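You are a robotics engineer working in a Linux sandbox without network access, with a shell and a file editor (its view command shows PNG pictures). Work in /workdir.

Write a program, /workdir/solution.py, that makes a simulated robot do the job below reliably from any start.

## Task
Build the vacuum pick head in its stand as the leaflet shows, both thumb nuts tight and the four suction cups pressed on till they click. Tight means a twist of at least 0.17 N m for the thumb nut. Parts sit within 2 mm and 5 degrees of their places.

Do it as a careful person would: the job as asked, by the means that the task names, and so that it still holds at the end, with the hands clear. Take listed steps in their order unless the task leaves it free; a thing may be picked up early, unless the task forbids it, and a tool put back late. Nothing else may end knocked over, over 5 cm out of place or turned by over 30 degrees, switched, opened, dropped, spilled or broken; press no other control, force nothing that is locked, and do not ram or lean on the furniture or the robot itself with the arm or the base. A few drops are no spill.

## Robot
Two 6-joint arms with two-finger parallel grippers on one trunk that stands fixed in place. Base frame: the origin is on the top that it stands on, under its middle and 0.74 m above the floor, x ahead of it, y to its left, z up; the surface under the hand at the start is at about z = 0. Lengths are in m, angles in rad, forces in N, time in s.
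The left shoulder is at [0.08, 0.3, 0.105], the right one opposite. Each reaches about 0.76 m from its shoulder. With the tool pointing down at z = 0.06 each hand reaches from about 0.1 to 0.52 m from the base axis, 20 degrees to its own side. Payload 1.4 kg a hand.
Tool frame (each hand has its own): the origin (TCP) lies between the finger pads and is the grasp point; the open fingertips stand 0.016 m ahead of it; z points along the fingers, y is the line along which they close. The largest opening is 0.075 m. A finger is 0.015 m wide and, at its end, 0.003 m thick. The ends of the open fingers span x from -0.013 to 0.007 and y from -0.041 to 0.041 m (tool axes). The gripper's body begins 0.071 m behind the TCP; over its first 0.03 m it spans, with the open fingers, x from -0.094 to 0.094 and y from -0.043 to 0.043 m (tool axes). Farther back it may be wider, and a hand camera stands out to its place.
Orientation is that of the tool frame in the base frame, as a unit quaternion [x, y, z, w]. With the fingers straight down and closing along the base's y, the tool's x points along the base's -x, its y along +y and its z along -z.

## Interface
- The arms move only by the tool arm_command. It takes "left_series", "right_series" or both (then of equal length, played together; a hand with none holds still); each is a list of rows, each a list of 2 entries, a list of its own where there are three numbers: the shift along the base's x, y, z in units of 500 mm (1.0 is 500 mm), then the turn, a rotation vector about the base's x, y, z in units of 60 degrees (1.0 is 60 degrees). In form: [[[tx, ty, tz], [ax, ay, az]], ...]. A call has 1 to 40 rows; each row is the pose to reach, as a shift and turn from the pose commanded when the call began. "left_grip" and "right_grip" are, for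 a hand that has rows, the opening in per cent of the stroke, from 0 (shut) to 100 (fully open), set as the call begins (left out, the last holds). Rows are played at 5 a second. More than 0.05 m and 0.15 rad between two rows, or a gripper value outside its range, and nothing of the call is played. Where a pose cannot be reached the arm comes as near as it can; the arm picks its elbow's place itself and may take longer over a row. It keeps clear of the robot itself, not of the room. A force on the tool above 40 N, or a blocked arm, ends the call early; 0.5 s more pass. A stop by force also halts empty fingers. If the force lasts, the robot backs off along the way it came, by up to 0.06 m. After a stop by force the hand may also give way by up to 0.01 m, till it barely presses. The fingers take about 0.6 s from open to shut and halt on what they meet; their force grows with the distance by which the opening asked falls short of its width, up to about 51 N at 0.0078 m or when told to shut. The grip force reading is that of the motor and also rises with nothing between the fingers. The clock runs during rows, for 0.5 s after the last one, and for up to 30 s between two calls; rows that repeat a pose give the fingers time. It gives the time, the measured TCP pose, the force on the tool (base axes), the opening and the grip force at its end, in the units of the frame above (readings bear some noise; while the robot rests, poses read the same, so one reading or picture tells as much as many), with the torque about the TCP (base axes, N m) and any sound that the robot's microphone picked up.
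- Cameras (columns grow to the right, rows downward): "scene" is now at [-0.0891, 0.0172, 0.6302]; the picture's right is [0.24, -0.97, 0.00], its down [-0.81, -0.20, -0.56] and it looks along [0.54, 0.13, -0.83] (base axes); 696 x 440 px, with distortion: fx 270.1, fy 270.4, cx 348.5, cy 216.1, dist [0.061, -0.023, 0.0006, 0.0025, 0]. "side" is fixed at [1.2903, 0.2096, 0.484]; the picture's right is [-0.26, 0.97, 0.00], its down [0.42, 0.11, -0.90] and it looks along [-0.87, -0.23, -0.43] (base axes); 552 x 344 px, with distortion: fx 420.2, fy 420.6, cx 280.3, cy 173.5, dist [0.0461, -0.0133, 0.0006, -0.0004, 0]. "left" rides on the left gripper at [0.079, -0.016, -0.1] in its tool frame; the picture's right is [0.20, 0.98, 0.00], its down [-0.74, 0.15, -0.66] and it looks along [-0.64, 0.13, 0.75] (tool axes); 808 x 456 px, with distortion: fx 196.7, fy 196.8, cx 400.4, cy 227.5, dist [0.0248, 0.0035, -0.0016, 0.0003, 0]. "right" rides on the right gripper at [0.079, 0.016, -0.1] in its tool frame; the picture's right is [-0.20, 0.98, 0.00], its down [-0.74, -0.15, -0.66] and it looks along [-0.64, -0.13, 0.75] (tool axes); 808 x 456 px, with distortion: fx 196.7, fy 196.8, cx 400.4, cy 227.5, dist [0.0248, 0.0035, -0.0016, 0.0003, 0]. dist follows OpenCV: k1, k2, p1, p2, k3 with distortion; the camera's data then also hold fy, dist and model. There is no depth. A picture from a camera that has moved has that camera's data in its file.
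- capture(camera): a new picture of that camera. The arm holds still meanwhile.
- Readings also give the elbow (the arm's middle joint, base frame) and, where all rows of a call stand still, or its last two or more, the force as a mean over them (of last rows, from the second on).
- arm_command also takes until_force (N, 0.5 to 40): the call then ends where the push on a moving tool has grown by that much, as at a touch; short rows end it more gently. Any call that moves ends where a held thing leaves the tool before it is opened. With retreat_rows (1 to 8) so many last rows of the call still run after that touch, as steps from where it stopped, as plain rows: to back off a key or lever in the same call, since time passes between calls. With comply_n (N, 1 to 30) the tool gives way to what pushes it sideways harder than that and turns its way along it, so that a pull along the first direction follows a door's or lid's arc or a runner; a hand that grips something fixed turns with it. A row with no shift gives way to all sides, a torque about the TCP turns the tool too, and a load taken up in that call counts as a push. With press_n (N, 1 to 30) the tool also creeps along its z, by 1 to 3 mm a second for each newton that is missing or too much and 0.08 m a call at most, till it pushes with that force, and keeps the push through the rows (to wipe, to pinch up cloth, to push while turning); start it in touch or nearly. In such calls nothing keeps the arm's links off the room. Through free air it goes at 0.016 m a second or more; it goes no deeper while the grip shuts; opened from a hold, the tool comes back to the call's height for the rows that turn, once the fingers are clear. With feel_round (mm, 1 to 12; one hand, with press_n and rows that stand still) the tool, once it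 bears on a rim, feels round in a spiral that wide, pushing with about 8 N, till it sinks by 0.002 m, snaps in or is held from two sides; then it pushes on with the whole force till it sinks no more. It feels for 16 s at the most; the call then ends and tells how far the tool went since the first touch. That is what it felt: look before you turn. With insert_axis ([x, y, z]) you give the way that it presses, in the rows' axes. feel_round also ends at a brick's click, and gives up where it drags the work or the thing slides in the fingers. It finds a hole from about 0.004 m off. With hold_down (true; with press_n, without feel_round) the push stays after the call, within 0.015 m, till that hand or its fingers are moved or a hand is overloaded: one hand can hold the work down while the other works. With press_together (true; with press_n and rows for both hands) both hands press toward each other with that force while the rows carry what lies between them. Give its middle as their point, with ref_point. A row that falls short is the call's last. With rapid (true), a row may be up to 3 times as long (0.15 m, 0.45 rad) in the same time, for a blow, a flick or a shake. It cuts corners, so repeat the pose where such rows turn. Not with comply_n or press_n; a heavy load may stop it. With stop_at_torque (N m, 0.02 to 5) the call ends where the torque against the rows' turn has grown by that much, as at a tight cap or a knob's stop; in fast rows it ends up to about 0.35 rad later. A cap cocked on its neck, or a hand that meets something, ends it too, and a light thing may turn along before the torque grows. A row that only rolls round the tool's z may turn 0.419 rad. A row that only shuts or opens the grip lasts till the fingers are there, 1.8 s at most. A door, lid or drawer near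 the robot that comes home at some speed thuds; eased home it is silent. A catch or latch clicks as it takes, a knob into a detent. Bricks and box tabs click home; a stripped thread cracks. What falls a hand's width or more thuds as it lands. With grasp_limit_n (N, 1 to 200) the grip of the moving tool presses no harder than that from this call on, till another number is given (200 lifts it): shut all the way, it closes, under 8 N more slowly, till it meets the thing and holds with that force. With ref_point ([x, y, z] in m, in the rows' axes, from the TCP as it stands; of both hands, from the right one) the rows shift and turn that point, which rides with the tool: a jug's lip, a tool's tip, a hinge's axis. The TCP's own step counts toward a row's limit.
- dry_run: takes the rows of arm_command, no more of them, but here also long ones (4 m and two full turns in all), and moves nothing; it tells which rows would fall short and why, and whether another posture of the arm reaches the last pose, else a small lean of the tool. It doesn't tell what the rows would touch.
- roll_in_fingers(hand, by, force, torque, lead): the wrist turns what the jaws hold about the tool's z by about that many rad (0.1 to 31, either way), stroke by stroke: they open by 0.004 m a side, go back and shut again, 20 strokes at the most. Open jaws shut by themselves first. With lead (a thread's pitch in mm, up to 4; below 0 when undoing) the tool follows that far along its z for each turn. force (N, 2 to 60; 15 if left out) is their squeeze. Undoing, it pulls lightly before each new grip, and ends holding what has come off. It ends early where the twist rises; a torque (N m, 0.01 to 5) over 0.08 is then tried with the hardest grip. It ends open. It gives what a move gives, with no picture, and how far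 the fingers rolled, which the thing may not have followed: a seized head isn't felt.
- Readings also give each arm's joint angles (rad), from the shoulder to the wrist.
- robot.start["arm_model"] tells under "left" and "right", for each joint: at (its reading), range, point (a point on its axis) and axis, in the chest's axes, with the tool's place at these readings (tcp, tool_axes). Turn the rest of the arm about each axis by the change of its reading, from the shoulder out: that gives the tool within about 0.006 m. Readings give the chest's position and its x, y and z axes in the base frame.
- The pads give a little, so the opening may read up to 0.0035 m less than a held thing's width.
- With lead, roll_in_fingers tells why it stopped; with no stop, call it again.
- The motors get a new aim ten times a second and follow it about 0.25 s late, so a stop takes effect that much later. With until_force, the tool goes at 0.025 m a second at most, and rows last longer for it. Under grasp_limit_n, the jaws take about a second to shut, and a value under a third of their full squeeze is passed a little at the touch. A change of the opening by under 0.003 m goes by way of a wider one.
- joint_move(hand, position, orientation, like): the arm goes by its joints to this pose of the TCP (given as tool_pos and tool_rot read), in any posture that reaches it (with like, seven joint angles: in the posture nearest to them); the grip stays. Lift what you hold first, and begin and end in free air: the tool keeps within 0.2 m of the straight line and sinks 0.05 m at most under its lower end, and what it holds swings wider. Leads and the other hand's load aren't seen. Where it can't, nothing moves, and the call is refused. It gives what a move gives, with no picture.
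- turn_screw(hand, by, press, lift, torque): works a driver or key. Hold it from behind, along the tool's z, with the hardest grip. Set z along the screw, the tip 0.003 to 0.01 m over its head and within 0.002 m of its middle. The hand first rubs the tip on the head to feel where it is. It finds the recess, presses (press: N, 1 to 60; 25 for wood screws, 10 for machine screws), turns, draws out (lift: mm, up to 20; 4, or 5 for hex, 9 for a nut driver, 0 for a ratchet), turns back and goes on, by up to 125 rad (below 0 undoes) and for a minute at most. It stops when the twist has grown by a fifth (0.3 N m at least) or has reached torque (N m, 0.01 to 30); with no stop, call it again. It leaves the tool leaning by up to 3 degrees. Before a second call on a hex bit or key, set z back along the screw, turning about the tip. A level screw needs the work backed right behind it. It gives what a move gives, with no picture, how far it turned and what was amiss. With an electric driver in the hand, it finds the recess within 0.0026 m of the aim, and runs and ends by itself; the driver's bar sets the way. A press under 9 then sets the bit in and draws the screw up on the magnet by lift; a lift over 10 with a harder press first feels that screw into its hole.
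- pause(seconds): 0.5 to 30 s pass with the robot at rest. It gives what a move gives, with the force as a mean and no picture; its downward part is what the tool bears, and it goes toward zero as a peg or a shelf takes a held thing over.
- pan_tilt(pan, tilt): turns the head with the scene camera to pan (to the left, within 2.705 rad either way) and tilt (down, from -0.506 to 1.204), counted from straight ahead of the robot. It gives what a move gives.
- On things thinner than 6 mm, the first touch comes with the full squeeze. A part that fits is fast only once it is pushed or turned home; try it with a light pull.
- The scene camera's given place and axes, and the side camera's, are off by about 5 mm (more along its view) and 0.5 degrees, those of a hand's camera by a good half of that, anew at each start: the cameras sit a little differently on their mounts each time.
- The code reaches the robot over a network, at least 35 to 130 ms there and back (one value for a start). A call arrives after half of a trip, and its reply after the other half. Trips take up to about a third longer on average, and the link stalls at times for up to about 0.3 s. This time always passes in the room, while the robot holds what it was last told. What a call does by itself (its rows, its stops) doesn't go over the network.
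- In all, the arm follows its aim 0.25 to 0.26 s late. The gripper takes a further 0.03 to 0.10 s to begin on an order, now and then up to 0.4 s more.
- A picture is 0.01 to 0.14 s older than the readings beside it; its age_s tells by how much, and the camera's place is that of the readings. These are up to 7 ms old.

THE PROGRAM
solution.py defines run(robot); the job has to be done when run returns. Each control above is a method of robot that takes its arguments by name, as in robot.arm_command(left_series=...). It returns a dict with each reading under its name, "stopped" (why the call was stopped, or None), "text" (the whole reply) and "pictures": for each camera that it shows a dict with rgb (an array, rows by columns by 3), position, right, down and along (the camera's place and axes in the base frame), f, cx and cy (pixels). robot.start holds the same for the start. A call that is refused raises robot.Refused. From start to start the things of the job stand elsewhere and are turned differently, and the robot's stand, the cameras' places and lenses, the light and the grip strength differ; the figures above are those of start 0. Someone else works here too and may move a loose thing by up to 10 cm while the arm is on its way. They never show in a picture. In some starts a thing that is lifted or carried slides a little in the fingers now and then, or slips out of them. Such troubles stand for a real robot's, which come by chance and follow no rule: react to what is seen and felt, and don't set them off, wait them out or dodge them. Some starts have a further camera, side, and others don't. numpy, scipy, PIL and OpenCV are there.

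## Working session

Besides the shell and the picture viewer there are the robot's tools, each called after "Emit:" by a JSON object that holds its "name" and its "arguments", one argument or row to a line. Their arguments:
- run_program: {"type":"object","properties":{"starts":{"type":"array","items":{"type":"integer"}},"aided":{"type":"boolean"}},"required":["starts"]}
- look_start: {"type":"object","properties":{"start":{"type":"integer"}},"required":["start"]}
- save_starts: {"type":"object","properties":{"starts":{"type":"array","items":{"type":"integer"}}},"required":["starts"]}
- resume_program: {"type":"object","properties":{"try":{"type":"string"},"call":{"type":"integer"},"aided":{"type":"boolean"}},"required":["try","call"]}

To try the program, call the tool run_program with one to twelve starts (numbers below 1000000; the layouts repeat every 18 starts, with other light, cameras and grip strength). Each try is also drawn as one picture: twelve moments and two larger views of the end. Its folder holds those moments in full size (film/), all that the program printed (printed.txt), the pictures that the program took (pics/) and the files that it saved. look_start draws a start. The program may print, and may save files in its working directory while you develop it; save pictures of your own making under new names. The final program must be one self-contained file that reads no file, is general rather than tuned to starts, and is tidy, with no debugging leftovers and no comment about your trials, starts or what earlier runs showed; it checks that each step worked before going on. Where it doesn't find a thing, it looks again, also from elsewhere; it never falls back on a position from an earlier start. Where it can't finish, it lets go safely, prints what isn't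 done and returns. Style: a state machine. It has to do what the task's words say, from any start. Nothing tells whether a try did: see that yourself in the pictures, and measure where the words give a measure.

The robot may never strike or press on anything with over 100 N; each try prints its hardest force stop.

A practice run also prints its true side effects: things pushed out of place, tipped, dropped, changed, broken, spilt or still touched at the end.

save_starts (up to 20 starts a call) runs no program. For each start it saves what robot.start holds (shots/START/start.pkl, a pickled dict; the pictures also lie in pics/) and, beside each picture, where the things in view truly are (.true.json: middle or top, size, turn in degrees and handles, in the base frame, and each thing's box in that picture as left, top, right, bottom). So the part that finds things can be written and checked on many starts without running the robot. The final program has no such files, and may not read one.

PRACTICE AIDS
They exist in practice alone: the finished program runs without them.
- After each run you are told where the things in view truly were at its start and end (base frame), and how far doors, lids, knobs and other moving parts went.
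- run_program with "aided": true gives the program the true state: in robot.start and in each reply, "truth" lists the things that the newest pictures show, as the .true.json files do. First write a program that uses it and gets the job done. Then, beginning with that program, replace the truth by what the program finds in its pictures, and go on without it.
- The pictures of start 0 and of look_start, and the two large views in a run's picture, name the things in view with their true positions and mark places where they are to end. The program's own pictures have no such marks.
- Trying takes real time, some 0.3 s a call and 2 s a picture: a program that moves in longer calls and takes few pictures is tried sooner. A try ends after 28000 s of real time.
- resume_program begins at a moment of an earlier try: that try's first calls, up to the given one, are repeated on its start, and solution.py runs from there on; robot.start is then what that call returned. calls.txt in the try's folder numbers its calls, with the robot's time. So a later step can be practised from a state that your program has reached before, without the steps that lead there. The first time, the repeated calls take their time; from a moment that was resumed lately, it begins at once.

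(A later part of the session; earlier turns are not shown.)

```bash
cd /workdir/dev && cat p_things.py p_arm.py p_survey.py
```

```text
# ---------------------------------------------------------------- the things of the job (millimetres)

HOLES = (-48, -16, 16, 48)          # stem places along the bar
STUDS = (-88, 88)
STORED = (-75, -25, 25, 75)         # places along the stem block and the peg board
POCKET_FLOOR, BAR_HEIGHT, STUD_HEIGHT = 45, 22, 26
BAR_REST_HEIGHT, PLATE_REST_HEIGHT, BLOCK_HEIGHT, BOARD_HEIGHT = 34, 14, 20, 10
PLATE_HEIGHT, NUT_HEIGHT, CUP_HEIGHT = 8, 16, 22
THREAD_START, THREAD_LEAD = 7.5, 1.25       # a nut's height over the plate when it is put on; its way in one turn
SPIGOT, FLANGE, STEM_BODY, STEM_TOP = 14, 3, 35, 45


def stand_shape():
    shape = Shape().box((-135, -44.7, 0), (135, 44.7, 7.5), "top foot")
    for k in (-1, 1):
        inner, outer = k * 70.6, k * 111.5
        lo, hi = sorted((inner, outer))
        shape.box((lo, -26.2, 7.5), (hi, 26.2, POCKET_FLOOR), "side foot")
        shape.box((min(k * 105, outer), -26.2, POCKET_FLOOR), (max(k * 105, outer), 26.2, 54), "")
        shape.line((outer, -26.2, 54), (outer, 26.2, 54)).line((inner, -19, POCKET_FLOOR - 0.5), (inner, 19, POCKET_FLOOR - 0.5))
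        for side in (-1, 1):
            shape.box((lo, min(side * 20, side * 26.2), POCKET_FLOOR), (hi, max(side * 20, side * 26.2), 54), "")
            shape.line((inner, side * 26.2, 54), (outer, side * 26.2, 54))
    return shape


def bar_shape():
    shape = Shape().box((-103, -18, 0), (103, 18, 21.6)).turned(0, 0, -26, 0, 16.8, rims="foot")
    for x in HOLES:
        shape.ring(x, 0, 21.6, 6.6)
    for x in STUDS:
        shape.turned(x, 0, 21.6, 46.8, 3.8, rims="top")
    return shape


def plate_shape():
    shape = Shape().box((-103, -15, 0), (103, 15, 7.5))
    for x in HOLES + STUDS:
        shape.ring(x, 0, 7.5, 6.5 if x in HOLES else 4.5)
    return shape


def rest_shape(length, width, inner, height):
    shape = Shape().box((-length, -width, 0), (length, width, 3), "top foot")
    return shape.box((-length, -width, 3), (-inner, width, height), "top side") \
                .box((inner, -width, 3), (length, width, height), "top side")


def stem_shape():
    shape = Shape(2).turned(0, 0, 0, FLANGE, 9).turned(0, 0, FLANGE, STEM_BODY, 6, rims="top")
    return shape.turned(0, 0, STEM_BODY, 42, 3.6, rims="").ring(0, 0, STEM_TOP, 1.6).turned(0, 0, -SPIGOT, 0, 5, rims="foot")


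def cup_shape():
    shape = Shape(2).turned(0, 0, 0, 8, 7.3, rims="foot").turned(0, 0, 10.7, 11.7, 9.9, rims="foot")
    return shape.turned(0, 0, 11.7, 21, 9.3, rims="").turned(0, 0, 21, CUP_HEIGHT, 9.7, rims="top")


def nut_shape():
    shape = Shape(2).turned(0, 0, 6.4, NUT_HEIGHT - 0.7, 11.8, rims="foot").turned(0, 0, 0, 6.4, 7.4, rims="foot")
    return shape.ring(0, 0, NUT_HEIGHT - 0.4, 11.6, ((1, 0), (0, 1)), rounded=True).ring(0, 0, NUT_HEIGHT, 4)


def leaflet_shape():
    """A leaning sheet on an easel; its printed side looks along -y."""
    shape = Shape(8)
    corners = [(-210, -96, 2), (210, -96, 2), (210, 40, 265), (-210, 40, 265)]
    for a, b in zip(corners, corners[1:] + corners[:1]):
        shape.line(a, b, (0, -0.89, 0.46), (0, -0.89, 0.46))
    for k in range(8):
        shape.box((-212, -96 + 17 * k, 0), (212, 100, 33.5 * (k + 1)), "")
    return shape


def gripper_shape(width):
    """The gripper in the tool's frame, with the outline that its own camera sees of the fingers."""
    shape = Shape(2.5).hull([(x, y, z) for x in (-90, 9) for y in (-62, 62) for z in (-60, -100)])
    shape.hull([(x, y, z) for x in (-80, -8) for y in (-36, 36) for z in (-90, -200)])
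    tip = [(7, 0, 16), (-3.1, 0, 16), (7, 2, 15.5), (-3.1, 1.5, 15.5), (-15.9, 0, 1.5), (-15.9, 3, 1.5)]
    knee = [(7.4, 0, -13.4), (7.4, 6.8, -13.4), (-29, 0, -13.4), (-29, 4, -13.4)]
    root = [(7.8, 0, -48.2), (7.8, 21.5, -48.2), (8, 0, -66), (8, 24, -66), (-78, 0, -66), (-78, 24, -66)]
    for side in (-1, 1):
        def spread(points):
            return [(x, side * (y + width / MM / 2), z) for x, y, z in points]
        shape.hull(spread(tip + knee)).hull(spread(knee + root))
        for edge in ([(7, 2, 15), (7.4, 6.8, -13.4), (7.8, 21, -48.2)], [(-3.1, -0.2, 16), (-15.9, -0.3, 1.5), (-50, 1.9, -37)],
                     [(4.7, 0, 16), (5.9, 1.5, 16)]):
            for a, b in zip(spread(edge), spread(edge[1:])):
                shape.line(a, b, (1, 0, 0), (1, 0, 0))
    return shape


SHAPES = {
    "stand": stand_shape(), "bar": bar_shape(), "plate": plate_shape(), "stem": stem_shape(), "cup": cup_shape(),
    "nut": nut_shape(), "leaflet": leaflet_shape(),
    "bar rest": rest_shape(85, 30, 65, BAR_REST_HEIGHT), "plate rest": rest_shape(75, 25, 65, PLATE_REST_HEIGHT),
    "block": Shape().box((-100, -20, 0), (100, 20, BLOCK_HEIGHT - 0.4)),
    "board": Shape().box((-100, -20, 0), (100, 20, BOARD_HEIGHT - 0.4)),
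}

# What lies on each thing at the start: kind, place along it, height.
LOADS = {
    "stand": [], "leaflet": [], "nut": [],
    "bar rest": [("bar", 0, BAR_REST_HEIGHT)],
    "plate rest": [("plate", 0, PLATE_REST_HEIGHT)],
    "block": [("stem", x, BLOCK_HEIGHT) for x in STORED],
    "board": [("cup", x, BOARD_HEIGHT) for x in STORED],
}

SIZES = {"leaflet": 0.35, "stem": 0.045, "cup": 0.025, "nut": 0.02}             # metres from a thing's origin
ROUND = ("stem", "cup", "nut")
PIVOTS = {"bar": 2, "plate": 2, "stem": 2, "cup": 0.6, "nut": 0.4}              # degrees for a millimetre's slip in the fingers
WEIGHTS = {"bar": 4.4, "plate": 1.0, "stem": 0.3, "cup": 0.0, "nut": 0.3}      # newtons


def place(x, z):
    return pose(p=(x * MM, 0, z * MM))


# ---------------------------------------------------------------- the arms' geometry

SIDE = {"left": -1, "right": 1}
LOW = np.array([-2.583, -1.536, 0.035, -1.536, 0.035, -2.059])
HIGH = np.array([3.019, 2.059, 3.054, 1.536, 3.107, 2.059])
UPPER_ARM, FOREARM, WRIST = 0.264, np.array([0.245, 0, 0.06]), 0.074
TCP_FROM_WRIST = np.array([0.044, 0, 0.1663])
FLANGE_AXES = np.array([[0, 0, 1.0], [0, 1, 0], [-1, 0, 0]])
STROKE = 0.075


def base_of(side):
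    return np.array([0.06, -0.3 * SIDE[side], 0.0])


def chain(side, q):
    """Shoulder, elbow, wrist joint, wrist centre and the tool's pose at these joint angles."""
    s = SIDE[side]
    R = rot_z(s * q[0])
    shoulder = base_of(side) + R @ (0.02, 0, 0.105)
    R = R @ rot_y(q[1])
    elbow = shoulder + R[:, 2] * UPPER_ARM
    R = R @ rot_y(q[2] - np.pi / 2)
    wrist = elbow + R @ FOREARM
    R = R @ rot_y(q[3])
    centre = wrist + R[:, 0] * WRIST
    R = R @ rot_z(-s * (q[4] - np.pi / 2)) @ rot_x(s * q[5]) @ FLANGE_AXES
    return shoulder, elbow, wrist, centre, pose(R, centre + R @ TCP_FROM_WRIST)


def forward(side, q):
    return chain(side, q)[-1]


def joints_for(side, T, margin=0.0):
    """Joint angles that give this tool pose and keep so far from their limits, or None."""
    s = SIDE[side]
    centre = T[:3, 3] - T[:3, :3] @ TCP_FROM_WRIST - base_of(side) - (0, 0, 0.105)
    yaw = np.arctan2(centre[1], centre[0])
    M = rot_z(-yaw) @ T[:3, :3] @ FLANGE_AXES.T
    dip = np.arctan2(-M[2, 0], M[0, 0])
    out, up = np.hypot(centre[0], centre[1]) - 0.02 - WRIST * np.cos(dip), centre[2] + WRIST * np.sin(dip)
    fore = norm(FOREARM)
    cosine = (out ** 2 + up ** 2 - UPPER_ARM ** 2 - fore ** 2) / (2 * UPPER_ARM * fore)
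    if abs(cosine) > 0.999:
        return None
    bend = np.arccos(cosine)
    q1 = np.arctan2(out, up) - np.arctan2(fore * np.sin(bend), UPPER_ARM + fore * np.cos(bend))
    q2 = bend + np.arctan2(FOREARM[2], FOREARM[0])
    q = np.array([s * yaw, q1, q2, wrap(dip - q1 - q2 + np.pi / 2), np.pi / 2 - s * np.arcsin(np.clip(M[1, 0], -1, 1)),
                  s * np.arctan2(-M[1, 2], M[1, 1])])
    return q if (q > LOW + margin).all() and (q < HIGH - margin).all() and bend > 3 * margin else None


def jacobian(side, q):
    T = forward(side, q)
    return np.column_stack([difference(forward(side, q + 1e-5 * e), T) * 1e5 for e in np.eye(6)])


def own_torques(side, q):
    """Roughly what the joints bear of the arm's own weight."""
    *joints, centre, T = chain(side, q)
    out = rot_z(SIDE[side] * q[0])[:, 0]
    masses = [(joints[1], 1.1), (joints[2], 0.95), (centre, 0.4), (apply(T, (-0.04, 0, -0.1)), 0.75)]
    return np.r_[0, [-9.81 * sum(m * (p - joint) @ out for p, m in masses[k:]) for k, joint in enumerate(joints)], 0, 0]


def tool_axes(yaw, pitch):
    """Fingers that close level and lean from straight down by the pitch, in the direction of the yaw."""
    return rot_z(yaw) @ rot_y(-pitch) @ np.diag([-1.0, 1, -1])


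def heading_of(tool):
    return np.arctan2(-tool[0, 1], tool[1, 1])


def camera_mount(side):
    s = SIDE[side]
    u, _, vt = np.linalg.svd([[-0.2029 * s, -0.7386, -0.6429], [0.9792, -0.153 * s, -0.1333 * s], [0, -0.6566, 0.7542]])
    return pose(u @ vt, (0.0788, 0.0163 * s, -0.1002))


# Balls (x, y, z, radius in millimetres) that fill a finger, with y from its pad, and the rest of the gripper.
FINGER_BALLS = MM * np.array([
    (5.5, 1, 14.5, 1.5), (-2, 1, 14.5, 1.5), (4.5, 2, 6, 2.5), (-2, 2, 6, 2), (-9, 2, 6, 2), (4, 3, -4, 3), (-7, 3, -4, 3),
    (-18, 3, -4, 3), (3.5, 4, -15, 4.5), (-11, 4, -15, 4.5), (-26, 4, -15, 4.5), (1, 7, -28, 8), (-17, 7, -28, 8),
    (-35, 5, -27, 7), (-46, 6, -40, 8), (-3, 11, -46, 13), (-26, 10, -46, 13), (-62, 8, -54, 11), (-84, 8, -59, 12)])
BODY_BALLS = MM * np.array(
    [(x, y, -76, 19) for x in (-80, -56, -31, -6) for y in (-30, 0, 30)] + [(-46, 0, z, 36) for z in (-112, -140, -168)]
    + [(-84, 0, -98, 17), (5, 3, -112, 9), (25, 7, -110, 9), (45, 10, -108, 9), (63, 13, -106, 9), (84, 17, -106, 16)])
FINGERTIP_BALLS = 22        # so many of the gripper's balls are those of the fingers' ends


def gripper_balls(side, width):
    fingers = FINGER_BALLS + (0, width / 2, 0, 0)
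    return np.vstack([np.hstack([fingers, fingers * (1, -1, 1, 1)]).reshape(-1, 4), BODY_BALLS * (1, SIDE[side], 1, 1)])


def balls_along(a, b, radius, count):
    return np.c_[np.linspace(a, b, count), np.full(count, radius)]


def moved_balls(T, balls):
    return np.c_[apply(T, balls[:, :3]), balls[:, 3]]


def arm_balls(side, q, width):
    """Balls that fill the foot and upper arm, the forearm, and the gripper."""
    shoulder, elbow, wrist, centre, T = chain(side, q)
    foot = balls_along(base_of(side) + 0.02 * UP, base_of(side) + 0.09 * UP, 0.045, 3)
    upper = np.vstack([foot, balls_along(shoulder, elbow, 0.04, 7)])
    fore = np.vstack([balls_along(elbow, wrist, 0.045, 7), balls_along(wrist, centre, 0.038, 3)])
    return upper, fore, moved_balls(T, gripper_balls(side, width))


MAST_BALLS = np.vstack([balls_along((0, 0, 0), (0, 0, 0.02), 0.05, 2), balls_along((0, 0, 0.03), (-0.16, 0, 0.55), 0.028, 16)])


def gap_between(balls, others):
    distance = np.linalg.norm(balls[:, None, :3] - others[None, :, :3], axis=2)
    return (distance - balls[:, 3:] - others[:, 3]).min()


# ---------------------------------------------------------------- finding things in the head camera's picture

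CELL = 0.004
GRID_X, GRID_Y = np.arange(-0.2, 1.05, CELL), np.arange(-0.7, 0.85, CELL)


def patch(x0, x1, y0, y1):
    return np.mgrid[x0:x1 + 0.1:2.0, y0:y1 + 0.1:2.0].reshape(2, -1).T


def frame(length, width):
    points = patch(-length, length, -width, width)
    return points[(np.abs(points) > (length - 5, width - 5)).any(1)]


def spots(places, length, width):
    return np.vstack([patch(x - length, x + length, -width, width) for x in places])


# The look of each thing: points (mm), their height, the colour expected there and its weight.
LOOKS = {
    "leaflet": [(patch(-200, 200, -88, -78), 27, "pale", 1), (patch(-200, 200, -32, -22), 133, "pale", 1),
                (patch(-200, 200, 24, 34), 243, "pale", 1), (patch(-200, 200, -125, -108), 0, "pale", -1.5),
                (patch(-200, 200, 50, 60), 290, "pale", -1), (spots((-230, 230), 8, 6) + (0, -60), 70, "pale", -1)],
    "stand": [(spots((-91, 91), 16, 22), 50, "dark", 2), (patch(-30, 30, -20, 20), 8, "dark", -0.5),
              (frame(131, 41), 8, "green", -1), (frame(148, 58), 0, "green", 1)],
    "plate rest": [(frame(100, 13), 21, "orange", 2), (frame(114, 27), 21, "orange", -1)],
    "board": [(spots(STORED, 5, 5), 25, "blue", 2), (frame(97, 17), 10, "pale", 1), (frame(114, 34), 0, "green", 1),
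              (spots((-50, 0, 50), 3, 3), 25, "blue", -0.5)],
    "block": [(frame(97, 17), 20, "pale", 2), (frame(118, 38), 10, "green", 1.5), (spots(STORED, 5, 5), 35, "blue", -0.7)],
    "bar rest": [(frame(100, 15), 56, "green", -1), (frame(100, 15), 56, "dark", -0.5), (frame(100, 15), 56, "orange", -0.5),
                 (frame(82, 27), 15, "green", -1), (frame(125, 50), 30, "green", 1.5)],
    "nut": [(frame(9, 9), 12, "brass", 2), (frame(24, 24), 6, "green", 1), (frame(24, 24), 6, "brass", -1)],
}


def colour_maps(view):
    """How much each pixel is (1) or isn't (-1) of each colour; 0 where the view is blind."""
    red, green, blue = np.log(cv2.GaussianBlur(view.rgb, (0, 0), 0.6) + 8).transpose(2, 0, 1)
    warm, cold = red - green, blue - green
    table = (warm < -0.12) & (cold < 0.03) & (view.blind == 0)
    if table.sum() < 100:
        table = view.blind == 0
    light = (red + green + blue) / 3
    light = light - np.median(light[table])
    off_table = warm - 0.55 * np.median(warm[table])
    levels = {"green": np.minimum(-off_table, 0.12 - cold) / 0.05, "orange": (warm - 0.33) / 0.1,
              "blue": np.minimum(cold - 0.33, -warm + 0.05) / 0.1,
              "brass": np.minimum(np.minimum(warm - cold - 0.3, 0.42 - warm), warm + 0.12) / 0.08,
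              "dark": np.minimum(-light - 0.2, 0.3 - cold) / 0.15,
              "pale": np.minimum(np.minimum(light + 0.1, off_table), 0.3 - np.abs(warm - cold)) / 0.08}
    return {name: np.where(view.blind == 0, np.clip(level, -1, 1), 0).astype(np.float32) for name, level in levels.items()}


class Overview:
    """The head camera's picture, laid flat on the table at whatever height is asked for."""

    def __init__(self, view, camera):
        self.view, self.camera, self.pixels = view, camera, {}
        self.colours = colour_maps(view)

    def flat(self, colour, height):
        if height not in self.pixels:
            x, y = np.meshgrid(GRID_X, GRID_Y, indexing="ij")
            points = apply(inverse(self.camera), np.stack([x, y, np.full(x.shape, height * MM)], -1))
            self.pixels[height] = np.where(points[..., 2:] > 0.05, self.view.project(points), -9).astype(np.float32)
        return cv2.remap(self.colours[colour], self.pixels[height], None, cv2.INTER_LINEAR)

    def candidates(self, kind, count):
        """The places (score, x, y, yaw) that look most like this kind of thing."""
        probes = LOOKS[kind]
        maps = [self.flat(colour, height) for _, height, colour, _ in probes]
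        size = int(max(np.linalg.norm(points, axis=1).max() for points, *_ in probes) * MM / CELL) + 2
        yaws = [0.0] if kind == "nut" else np.arange(0, 360 if kind == "leaflet" else 180, 6) * DEG
        best, best_yaw = np.full(maps[0].shape, -9.0), np.zeros(maps[0].shape)
        for yaw in yaws:
            score = 0
            for (points, _, _, weight), image in zip(probes, maps):
                kernel = np.zeros((2 * size + 1,) * 2, np.float32)
                cells = (points @ rot_z(yaw)[:2, :2].T * MM / CELL).round().astype(int) + size
                np.add.at(kernel, tuple(cells.T), weight / len(cells))
                score = score + cv2.filter2D(image, -1, kernel, borderType=cv2.BORDER_CONSTANT)
            best_yaw[score > best] = yaw
            best = np.maximum(best, score)
        found = []
        for _ in range(count):
            i, j = np.unravel_index(best.argmax(), best.shape)
            found.append((best[i, j] / sum(abs(p[3]) for p in probes), GRID_X[i], GRID_Y[j], best_yaw[i, j]))
            cv2.circle(best, (int(j), int(i)), 6 if kind == "nut" else 15, -9, -1)
        return found

    def refine(self, kind, x, y, yaw):
        """Lays the thing's outline on the picture; gives its place and the share of the outline found."""
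        items = [(kind, pose())] + [(load, place(along, z)) for load, along, z in LOADS[kind]]
        back = inverse(self.camera)
        spread = (0.015, 0.015, 0.06) if kind == "leaflet" else (0.006, 0.006, 0.05 * (kind != "nut"))
        fit = Fit(self.view, [SHAPES[k] for k, _ in items], lambda v: [back @ flat_pose(*v) @ T for _, T in items],
                  np.array([x, y, yaw]), np.diag(np.square(spread)))
        return fit.x, fit.support()[0]

    def cover(self, kind, T):
        """Takes a thing that has been found out of the search for the others."""
        solids = [(kind, T)] + [(load, T @ place(along, z)) for load, along, z in LOADS[kind]]
        for name, at in solids:
            for lo, hi in SHAPES[name].boxes:
                corners = np.array(np.meshgrid(*zip(lo, hi))).reshape(3, -1).T
                self.view.hide(apply(inverse(self.camera) @ at, corners), 0)
        for image in self.colours.values():
            image[self.view.blind > 0] = 0
```

```bash
cd /workdir/dev && cat p_world.py p_hand.py p_plan.py
```

```text
# ---------------------------------------------------------------- what is believed about the world

def spread_of(shift, turn, height=None, tilt=None):
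    """Standard deviations of a pose's six errors, from millimetres and degrees."""
    height, tilt = shift if height is None else height, turn if tilt is None else tilt
    return np.array([shift * MM, shift * MM, height * MM, tilt * DEG, tilt * DEG, turn * DEG])


class Belief:
    """Mean and covariance of all the small errors: those of the arms, the cameras and the things' places."""

    def __init__(self):
        self.x, self.cov = np.zeros(0), np.zeros((0, 0))

    def add(self, spread):
        slot = len(self.x) + np.arange(len(spread))
        self.x, self.cov = np.pad(self.x, (0, len(spread))), np.pad(self.cov, (0, len(spread)))
        self.loosen(slot, spread)
        return slot

    def loosen(self, slot, spread):
        self.cov[slot, slot] += np.square(spread)

    def fade(self, slot, keep, spread):
        """Keeps only this share of what is known of these errors, whose usual size is the spread."""
        self.x[slot] *= keep
        self.cov[slot, :] *= keep
        self.cov[:, slot] *= keep
        self.loosen(slot, np.sqrt(1 - keep ** 2) * np.asarray(spread))


class Thing:
    """A thing that stands on the table (no parent), lies on another thing or is held by a hand."""

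    def __init__(self, belief, kind, parent, local, spread):
        self.belief, self.kind, self.slot = belief, kind, belief.add(np.zeros(6))
        self.put(parent, local, spread)

    @property
    def shape(self):
        return SHAPES[self.kind]

    def put(self, parent, local, spread):
        self.parent, self.local = parent, local
        self.belief.fade(self.slot, 0, spread)

    def pose_on_parent(self, x=None):
        return self.local @ small_pose((self.belief.x if x is None else x)[self.slot])

    def pose(self, x=None):
        local = self.pose_on_parent(x)
        return local if self.parent is None else self.parent.pose(x) @ local

    def doubt(self, amount):
        """Allows for the thing having shifted by about so many millimetres, in the ways that are open to it."""
        if isinstance(self.parent, Hand):
            pads = inverse(self.pose_on_parent()) @ pose(p=(2 * MM, 0, 6 * MM))
            ways = np.block([[pads[:3, :3], np.cross(pads[:3, 3], pads[:3, :3].T).T], [np.zeros((3, 3)), pads[:3, :3]]])
            ways = ways * amount * np.r_[np.array([1, 0.2, 1]) * MM, np.array([0.4, PIVOTS[self.kind], 0.4]) * DEG]
            self.belief.cov[np.ix_(self.slot, self.slot)] += ways @ ways.T
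        else:
            self.belief.loosen(self.slot, amount * spread_of(1, 0.5 * (self.kind not in ROUND), 0, 0))

    def root(self):
        return self.parent.root() if isinstance(self.parent, Thing) else self

    def balls(self):
        """Balls that fill the thing, in its own frame."""
        balls = [(x, y, z, r) for x, y, z0, z1, r in self.shape.cylinders for z in np.linspace(min(z0 + r, z1), max(z1 - r, z0), 3)]
        for lo, hi in self.shape.boxes:
            r = min(hi - lo) / 2
            balls += [(x, y, lo[2] + r, r) for x in np.linspace(lo[0] + r, hi[0] - r, 12) for y in (lo[1] + r, hi[1] - r)]
        return np.array(balls)


class World:
    """The things and the hands, and what the pictures tell about their places."""

    def __init__(self, robot):
        self.robot, self.belief, self.things = robot, Belief(), []
        self.reply = robot.start
        self.hands = {side: Hand(self, side) for side in SIDE}

    def all(self, kind):
        return [thing for thing in self.things if thing.kind == kind]

    def one(self, kind):
        return next(iter(self.all(kind)), None)

    def add(self, kind, parent, local, spread):
        self.things.append(Thing(self.belief, kind, parent, local, spread))
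        return self.things[-1]

    def other(self, hand):
        return self.hands["left" if hand.side == "right" else "right"]

    def call(self, name, **arguments):
        self.reply = getattr(self.robot, name)(**arguments)
        for hand in self.hands.values():
            hand.read(self.reply)
        return self.reply

    def view(self, camera):
        return View(self.robot.capture(camera=camera)["pictures"][camera])

    def hide_robot(self, view, camera, but=None):
        for hand in self.hands.values():
            balls = arm_balls(hand.side, hand.q, hand.width)
            view.hide_balls(moved_balls(inverse(camera), balls[0] if hand is but else np.vstack(balls)))
        view.hide_balls(moved_balls(inverse(camera), MAST_BALLS))

    def look(self, hand, thing=None, doubt=4):
        """Takes a picture with the hand's camera, corrects the belief by it and says whether it shows the thing.

        Where the thing's outline is found only in part, it is sought farther off too."""
        view, belief = self.view(hand.side), self.belief
        hand.read_camera(view)
        self.hide_robot(view, hand.camera(), but=hand)
        sight, thing = Sight(self, hand, view), thing or hand.held
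        if thing is not None and doubt and sight.support(thing) < 0.8:
            cov = belief.cov.copy()
            (thing if thing is hand.held else thing.root()).doubt(doubt)
            wider, belief.cov = Sight(self, hand, view), cov
            if wider.support(thing) > sight.support(thing) + 0.12:
                sight = wider
        self.sight, shown = sight, thing is None or sight.support(thing) > 0.45
        if shown and sight.fit.support()[0] > 0.45:
            belief.x, belief.cov = sight.fit.x, sight.fit.cov
        return shown

    def solids(self, but=()):
        """The things that stand still, for working out clearances."""
        return [(thing.shape, inverse(thing.pose()), SIZES.get(thing.kind, 0.15))
                for thing in self.things if thing not in but and not isinstance(thing.parent, Hand)]


class Sight:
    """One picture of a hand's camera, fitted to the things near it."""

    def __init__(self, world, hand, view):
        self.view, belief = view, world.belief
        eye = hand.camera()[:3, 3]
        self.things = [t for t in world.things if norm(t.pose()[:3, 3] - eye) < 0.5 and t.parent is not world.other(hand)]
        shapes = [thing.shape for thing in self.things] + [gripper_shape(hand.width)]
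        used = [k for k, thing in enumerate(self.things) if thing.kind != "leaflet"]
        groups = [world.things.index(thing.root()) for thing in self.things] + [-1]
        slots = [hand.slots]
        for thing in self.things:
            while isinstance(thing, Thing):
                slots.append(thing.slot)
                thing = thing.parent

        def poses_of(x):
            tool = inverse(hand.mount(x))
            known = {hand: tool, None: tool @ inverse(hand.pose(x))}

            def seen(thing):
                if thing not in known:
                    known[thing] = seen(thing.parent) @ thing.pose_on_parent(x)
                return known[thing]
            return [seen(thing) for thing in self.things] + [tool]

        self.fit = Fit(view, shapes, poses_of, belief.x, belief.cov, used, groups, np.unique(np.concatenate(slots)))

    def support(self, thing):
        """The share of this thing's outline that was found."""
        return self.fit.support([k for k, other in enumerate(self.things) if other is thing])[0]
# ---------------------------------------------------------------- moving a hand

OFFSET_SPREAD = np.array([0.012, 0.012, 0.012, 0.03, 0.035, 0.06])      # of the motors' zeros
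WANDER_SPREAD = np.array([0.0015, 0.0013, 0.0013, 0.004, 0.0025, 0.0025])   # of what changes with the posture
BACKLASH = np.array([0.002, 0, 0, 0, 0.002, 0.0025])
STIFFNESS = np.array([80.0, 80, 80, 10, 10, 10])
FRICTION = np.array([0.0048, 0.0055, 0.003, 0.0085, 0.0117, 0.0107])    # as the lag that overcomes it
LOADED_FRICTION = np.array([0.0017, 0.0017, 0.0018, 0.007, 0.007, 0.007])     # the same, for each N m
SCATTER = np.array([0.002, 0.003, 0.0045, 0.0035, 0.002, 0.002])        # of where a joint comes to rest
JOINT_SETS = [np.flatnonzero(bits) for bits in np.mgrid[(slice(2),) * 6].reshape(6, -1).T[1:]]


class Trouble(Exception):
    """A step that didn't work."""


class Lag:
    """What has been learnt of each soft joint's bias and friction, beyond their usual values."""

    def __init__(self):
        self.state = np.zeros((6, 2))
        self.cov = np.tile(np.diag([0.003, 0.002]) ** 2, (6, 1, 1))

    def fade(self, keep):
        self.state *= keep
        self.cov = keep ** 2 * self.cov + (1 - keep ** 2) * Lag().cov

    def learn(self, joint, direction, miss):
        row, cov = np.array([1, direction]), self.cov[joint]
        gain = cov @ row / (row @ cov @ row + SCATTER[joint] ** 2)
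        self.state[joint] = np.clip(self.state[joint] + gain * np.clip(miss, -0.012, 0.012), (-0.02, -0.006), (0.02, 0.008))
        self.cov[joint] = cov - np.outer(gain, row @ cov)


class Hand:
    """One arm: where it truly is, and moves that make up for its soft joints."""

    def __init__(self, world, side):
        self.world, self.side, belief = world, side, world.belief
        self.foot_slot = belief.add(spread_of(3, 0.1, 2, 0.9))
        self.offset_slot, self.wander_slot = belief.add(OFFSET_SPREAD), belief.add(WANDER_SPREAD)
        self.mount_slot = belief.add(spread_of(2.3, 0.25))
        self.slots = np.r_[self.foot_slot, self.offset_slot, self.wander_slot, self.mount_slot]
        self.nominal_mount = camera_mount(side)
        self.q, self.slack = np.delete(world.reply[side + "_joint angles"], 2), np.zeros(6)
        self.aim, self.aim_known, self.lag = self.q.copy(), False, Lag()
        self.held, self.weight, self.shunned = None, 0.0, []
        self.read(world.reply)

    # Where it is.

    def read(self, reply):
        self.width, self.force = reply[self.side + "_width"], np.array(reply[self.side + "_contact_force"])
        self.moment = np.array(reply[self.side + "_moment"])
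        q = np.delete(reply[self.side + "_joint angles"], 2)
        J = jacobian(self.side, q)[:3]
        miss = reply[self.side + "_tool_pos"] - forward(self.side, q)[:3, 3]
        self.set_joints(q + J.T @ np.linalg.solve(J @ J.T + 0.01 * np.eye(3), miss))

    def read_camera(self, view):
        q = joints_for(self.side, view.told @ inverse(self.nominal_mount), -0.1)
        if q is not None and np.abs(q - self.q).max() < 0.05:
            self.set_joints(q)

    def set_joints(self, q):
        step, belief = np.abs(q - self.q).max(), self.world.belief
        self.slack = np.clip(self.slack - (q - self.q), -BACKLASH, BACKLASH)
        belief.fade(self.wander_slot, np.exp(-step / 0.1), WANDER_SPREAD)
        belief.loosen(self.offset_slot, 0.3 * WANDER_SPREAD * np.sqrt(step))
        self.lag.fade(np.exp(-step / 1.5))
        self.q = q

    def errors(self, x):
        x = self.world.belief.x if x is None else x
        base = pose(p=base_of(self.side))
        return base @ small_pose(x[self.foot_slot]) @ inverse(base), x[self.offset_slot] + x[self.wander_slot]

    def pose(self, x=None):
        foot, offsets = self.errors(x)
        return foot @ forward(self.side, self.q + self.slack + offsets)

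    def pose_at(self, q):
        foot, offsets = self.errors(None)
        return foot @ forward(self.side, q + offsets)

    def joints_to(self, T, margin=0.02):
        """The readings at which the tool truly has this pose, or None."""
        foot, offsets = self.errors(None)
        q = joints_for(self.side, inverse(foot) @ T, margin - 0.1)
        if q is None or (q - offsets < LOW + margin).any() or (q - offsets > HIGH - margin).any() or q[2] < 0.3 + 2 * margin:
            return None
        return q - offsets

    def mount(self, x=None):
        return self.nominal_mount @ small_pose((self.world.belief.x if x is None else x)[self.mount_slot])

    def camera(self):
        return self.pose() @ self.mount()

    def calibrate(self, view):
        """Finds how the camera sits on the gripper from the outline of the open fingers."""
        belief = self.world.belief
        fit = Fit(view, [gripper_shape(self.width)], lambda x: [inverse(self.mount(x))], belief.x, belief.cov,
                  active=self.mount_slot)
        if fit.support()[0] > 0.7:
            belief.x, belief.cov = fit.x, fit.cov
        return fit.support()[0] > 0.7

    def slopes(self, point, q=None):
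        """How a point of the tool shifts, and the tool turns, with each joint."""
        q = (self.q if q is None else q) + self.errors(None)[1]
        J, lever = jacobian(self.side, q), forward(self.side, q)[:3, :3] @ point
        return np.vstack([J[:3] + np.cross(J[3:].T, lever).T, J[3:]])

    def miss(self, T, points):
        """How far these points of the tool are from where they would be at pose T."""
        return apply(self.pose(), points) - apply(T, points)

    # How it moves.

    def leads(self, q, effort=None):
        """How far each aim must lead its joint to bear the load and give an effort, and to overcome friction."""
        torques = np.zeros(6) if effort is None else effort.copy()
        if self.weight:
            torques += self.weight * self.slopes(self.held.pose_on_parent()[:3, 3], q)[2]
        friction = FRICTION + LOADED_FRICTION * np.abs(torques + own_torques(self.side, q))
        return torques / STIFFNESS + self.lag.state[:, 0], friction + self.lag.state[:, 1]

    def take_command(self):
        """Makes the pose that the arm is commanded to known exactly."""
        T = forward(self.side, self.aim)
        self.world.call("joint_move", hand=self.side, position=T[:3, 3].tolist(),
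                        orientation=Rotation.from_matrix(T[:3, :3]).as_quat().tolist(), like=np.insert(self.aim, 2, 0).tolist())
        self.aim_known = True

    def rows(self, aims):
        start = forward(self.side, self.aim)
        steps = [difference(forward(self.side, aim), start) for aim in aims]
        return [[(s[:3] / 0.5).tolist(), (s[3:] / (60 * DEG)).tolist()] for s in steps]

    def send(self, aims, width=None, **options):
        """Plays these aims of the joints as rows; says whether they were played without the stop that was asked for."""
        fine, last = [], self.aim
        for aim in aims:
            aim = np.clip(aim, LOW + 0.005, HIGH - 0.005)
            aim[2] = max(aim[2], 0.27)
            step = difference(forward(self.side, aim), forward(self.side, last))
            count = int(max(norm(step[:3]) / 0.042, norm(step[3:]) / 0.14)) + 1
            fine += list(np.linspace(last, aim, count + 1)[1:])
            last = aim
        if width is not None:
            options[self.side + "_grip"] = float(np.clip(100 * width / STROKE, 0, 100))
        for first in range(0, len(fine), 40):
            options[self.side + "_series"] = self.rows(fine[first:first + 40])
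            reply = self.world.call("arm_command", **options)
            self.aim = fine[first:first + 40][-1]
            if reply["stopped"] or "out of reach" in reply["text"]:
                self.aim, self.aim_known = self.q.copy(), False
                if "torque grew" in reply["text"]:
                    return False
                raise Trouble(reply["stopped"] or "the arm can't get there")
        return True

    def follow(self, path, hold=2, learn=True, effort=None, **options):
        """Leads the joints along a path of readings, each aim ahead of its joint by the friction."""
        start, last, aims = self.q, self.q + self.slack, []
        bias, friction = self.leads(self.q, effort)
        direction = np.clip((self.aim - self.q - bias) / friction, -0.8, 0.8)
        travel, slack = np.zeros(6), self.slack
        for q in path:
            step = q - last
            direction = np.clip(direction + step / 0.0005, -1, 1)
            travel = np.where(step * travel >= 0, travel + step, step)
            slack = np.clip(slack - step, -BACKLASH, BACKLASH)
            bias, friction = self.leads(q, effort)
            aims.append(q - slack + bias + friction * direction)
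            last = q
        if not self.send(aims + aims[-1:] * hold, **options):
            return False
        for j in np.flatnonzero(np.abs(travel) > 0.0015) if learn else ():
            side = np.sign(travel[j])
            miss = self.aim[j] - self.q[j] - bias[j] - friction[j] * side
            if (self.q[j] - start[j]) * side > 0.005 or miss * side > 0:
                self.lag.learn(j, side, miss)
        return True

    def line(self, T, speed=0.04):
        """Readings along the straight way to a true pose."""
        start = self.pose()
        way = difference(T, start)
        count = int(max(norm(way[:3]) / (0.2 * speed), norm(way[3:]) / 0.1)) + 1
        path = [self.joints_to(pose(rot_of(t * way[3:]) @ start[:3, :3], start[:3, 3] + t * way[:3]), 0.0)
                for t in np.linspace(0, 1, count + 1)[1:]]
        if any(q is None for q in path):
            raise Trouble("a pose is out of reach")
        return path

    def move(self, T, speed=0.04, **options):
        return self.follow(self.line(T, speed), **options)

    def nudge(self, T, points, height=0.4, lever=0.04, **options):
        """A short move towards pose T by just those joints that bring these points of the tool nearest to their places.

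        An error in height counts by the given share, and one in angle as if at the lever's end."""
        weights = np.tile([1, 1, height], len(points)) / np.sqrt(len(points))
        slopes = [self.slopes(point) for point in points]
        A = np.vstack([weights[:, None] * np.vstack([J[:3] for J in slopes]), lever * slopes[0][3:]])
        wanted = np.r_[-weights * self.miss(T, points).ravel(), lever * difference(T, self.pose())[3:]]
        scatter, options_left = ((A * SCATTER) ** 2).sum(0), []
        for joints in JOINT_SETS:
            step = np.zeros(6)
            step[joints] = np.linalg.solve(A[:, joints].T @ A[:, joints] + 0.0003 * np.eye(len(joints)), A[:, joints].T @ wanted)
            options_left.append((norm(A @ step - wanted) ** 2 + 0.6 * scatter[joints].sum(), step))
        step = min(options_left, key=lambda option: option[0])[1]
        return self.follow([self.q + self.slack + step], hold=1, **options)

    def off(self, T, points, height=0.4):
        return np.linalg.norm(self.miss(T, points) * (1, 1, height), axis=1).max()

    def settle(self, T, points, tolerance, tries=5, height=0.4):
        """Moves in free air till these points of the tool are within the tolerance of their places at pose T."""
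        for _ in range(tries):
            if self.off(T, points, height) < tolerance:
                return True
            self.nudge(T, points, height)
        return self.off(T, points, height) < tolerance

    def grip(self, width, force=200, rows=4):
        self.send([self.aim] * rows, width, grasp_limit_n=force)

# ---------------------------------------------------------------- clearances and ways

PARKED = {"left": np.array([-1.75, 0, 1.5, 1.3, np.pi / 2, 0]), "right": np.array([0, -0.7, 2.0, 1.3, np.pi / 2, 0])}
WALL_BEHIND_STAND = 0.515


class Room:
    """What one hand has to keep clear of, with the other arm where it is or else parked."""

    def __init__(self, hand, but=(), parked=False):
        world = hand.world
        self.hand, other = hand, world.other(hand)
        self.solids = world.solids(but)
        self.fixed = np.vstack([MAST_BALLS, *arm_balls(other.side, PARKED[other.side] if parked else other.q, other.width)])
        self.foot, self.offsets = hand.errors(None)
        self.wall = None
        if world.one("leaflet") and world.one("stand"):
            stand = world.one("stand").pose()
            back = stand[:3, 1] * np.sign(stand[:3, 1] @ (world.one("leaflet").pose() - stand)[:3, 3])
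            self.wall = np.r_[back, 1], back @ stand[:3, 3] + WALL_BEHIND_STAND

    def gaps_to_things(self, balls):
        gaps = balls[:, 2] - balls[:, 3]
        if self.wall:
            gaps = np.minimum(gaps, self.wall[1] - balls @ self.wall[0])
        for shape, back, size in self.solids:
            own = moved_balls(back, balls)
            near = np.linalg.norm(own[:, :3], axis=1) - own[:, 3] < size + 0.05
            if near.any():
                gaps[near] = np.minimum(gaps[near], shape.gaps(own[near]) - (0.025 if size > 0.2 else 0))
        return gaps

    def gaps(self, q, width, load=None):
        """At these readings, the clearance of the fingertips and of the rest from the things, and that from the robot itself."""
        upper, fore, gripper = (moved_balls(self.foot, b) for b in arm_balls(self.hand.side, q + self.offsets, width))
        if load is not None:
            gripper = np.vstack([gripper, moved_balls(self.hand.pose_at(q), load)])
        moving = np.vstack([gripper, fore, upper[5:]])
        gaps = self.gaps_to_things(moving)
        own = min(gap_between(gripper, upper), gap_between(moving, self.fixed))
        return np.array([gaps[:FINGERTIP_BALLS].min(), gaps[FINGERTIP_BALLS:].min(), own])

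    def risk(self, q, width):
        """A cost for how narrow things are at these readings, and for postures like those that have failed."""
        tips, rest, own = self.gaps(q, width)
        if min(tips, rest) < 0.0005 or own < 0.012:
            return np.inf
        failed = sum(2 * np.exp(-(norm(q - other) / 0.35) ** 2) for other in self.hand.shunned)
        return 0.002 / (tips + 0.001) + 0.008 / (rest + 0.003) + 4 * np.exp(-own / 0.015) + failed

    def way(self, start, goal, width, load=None):
        """Readings to pass on the way between two postures, or None."""
        ends = np.array([self.gaps(q, width, load) - 0.002 for q in (start, goal)])
        points = np.array([self.hand.pose_at(q)[:3, 3] for q in (start, goal)])
        rng = np.random.default_rng(1)

        def free(a, b, wanted):
            count = int(np.abs((b - a) * (1, 1, 1, 0.5, 0.4, 0.3)).max() / 0.02) + 2
            for q in rng.permutation(np.linspace(a, b, count)):
                away = np.maximum(np.linalg.norm(self.hand.pose_at(q)[:3, 3] - points, axis=1) - 0.01, 0)
                needed = np.minimum(wanted, (ends + np.outer(away, (0.25, 0.25, 0.1))).min(0))
                if (self.gaps(q, width, load) < needed).any():
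                    return False
            return True

        def raised(q, angle):
            return np.clip(q + angle * np.array([0, -1, 0, 0.3, 0, 0]), LOW + 0.05, HIGH - 0.05)

        def lifted(q, height):
            above = self.hand.joints_to(shifted(self.hand.pose_at(q), height * UP), 0.03)
            return raised(q, 2.5 * height) if above is None else above

        routes = [[]] + [[up(start, a * size), up(goal, a * size)] for a in (1, 2, 4) for up, size in ((lifted, 0.03), (raised, 0.13))]
        for _ in range(100):
            middle = raised(start + rng.uniform(0, 1, 6) * (goal - start) + rng.normal(0, 0.25, 6), rng.uniform(0.1, 0.8))
            routes.append([lifted(start, rng.uniform(0, 0.1)), middle, lifted(goal, rng.uniform(0, 0.1))])
        for wanted in ((0.025, 0.025, 0.05), (0.012, 0.012, 0.03)):
            for route in routes:
                stops = [start, *route, goal]
                if all(free(a, b, wanted) for a, b in zip(stops, stops[1:])):
                    return stops[1:]
        return None


def travel(hand, goal, width=None, pace=0.11):
    """Takes the hand, with what it holds, to these readings by a free way."""
    if goal is None:
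        raise Trouble("a pose is out of reach")
    if not hand.aim_known:
        hand.take_command()
    load = None if hand.held is None else moved_balls(hand.held.pose_on_parent(), hand.held.balls())
    stops = Room(hand).way(hand.q, goal, max(hand.width, width or 0), load)
    if stops is None:
        raise Trouble("no free way")
    stops = np.array([hand.q, *stops])
    along = np.r_[0, np.cumsum(np.abs(np.diff(stops, axis=0) * (1.3, 1.3, 1.3, 0.9, 0.9, 0.9)).max(1) + 1e-9)]
    share = np.linspace(0, 1, int(1.25 * along[-1] / pace) + 3)[1:]
    eased = share - 0.15 * np.sin(2 * np.pi * share) * (np.abs(share - 0.5) / 0.5) ** 0.5 / 1.6
    path = np.column_stack([np.interp(eased * along[-1], along, column) for column in stops.T])
    hand.follow(list(path), hold=3, width=width)


def park(hand):
    if np.abs(hand.q - PARKED[hand.side]).max() > 0.2:
        travel(hand, PARKED[hand.side])
```

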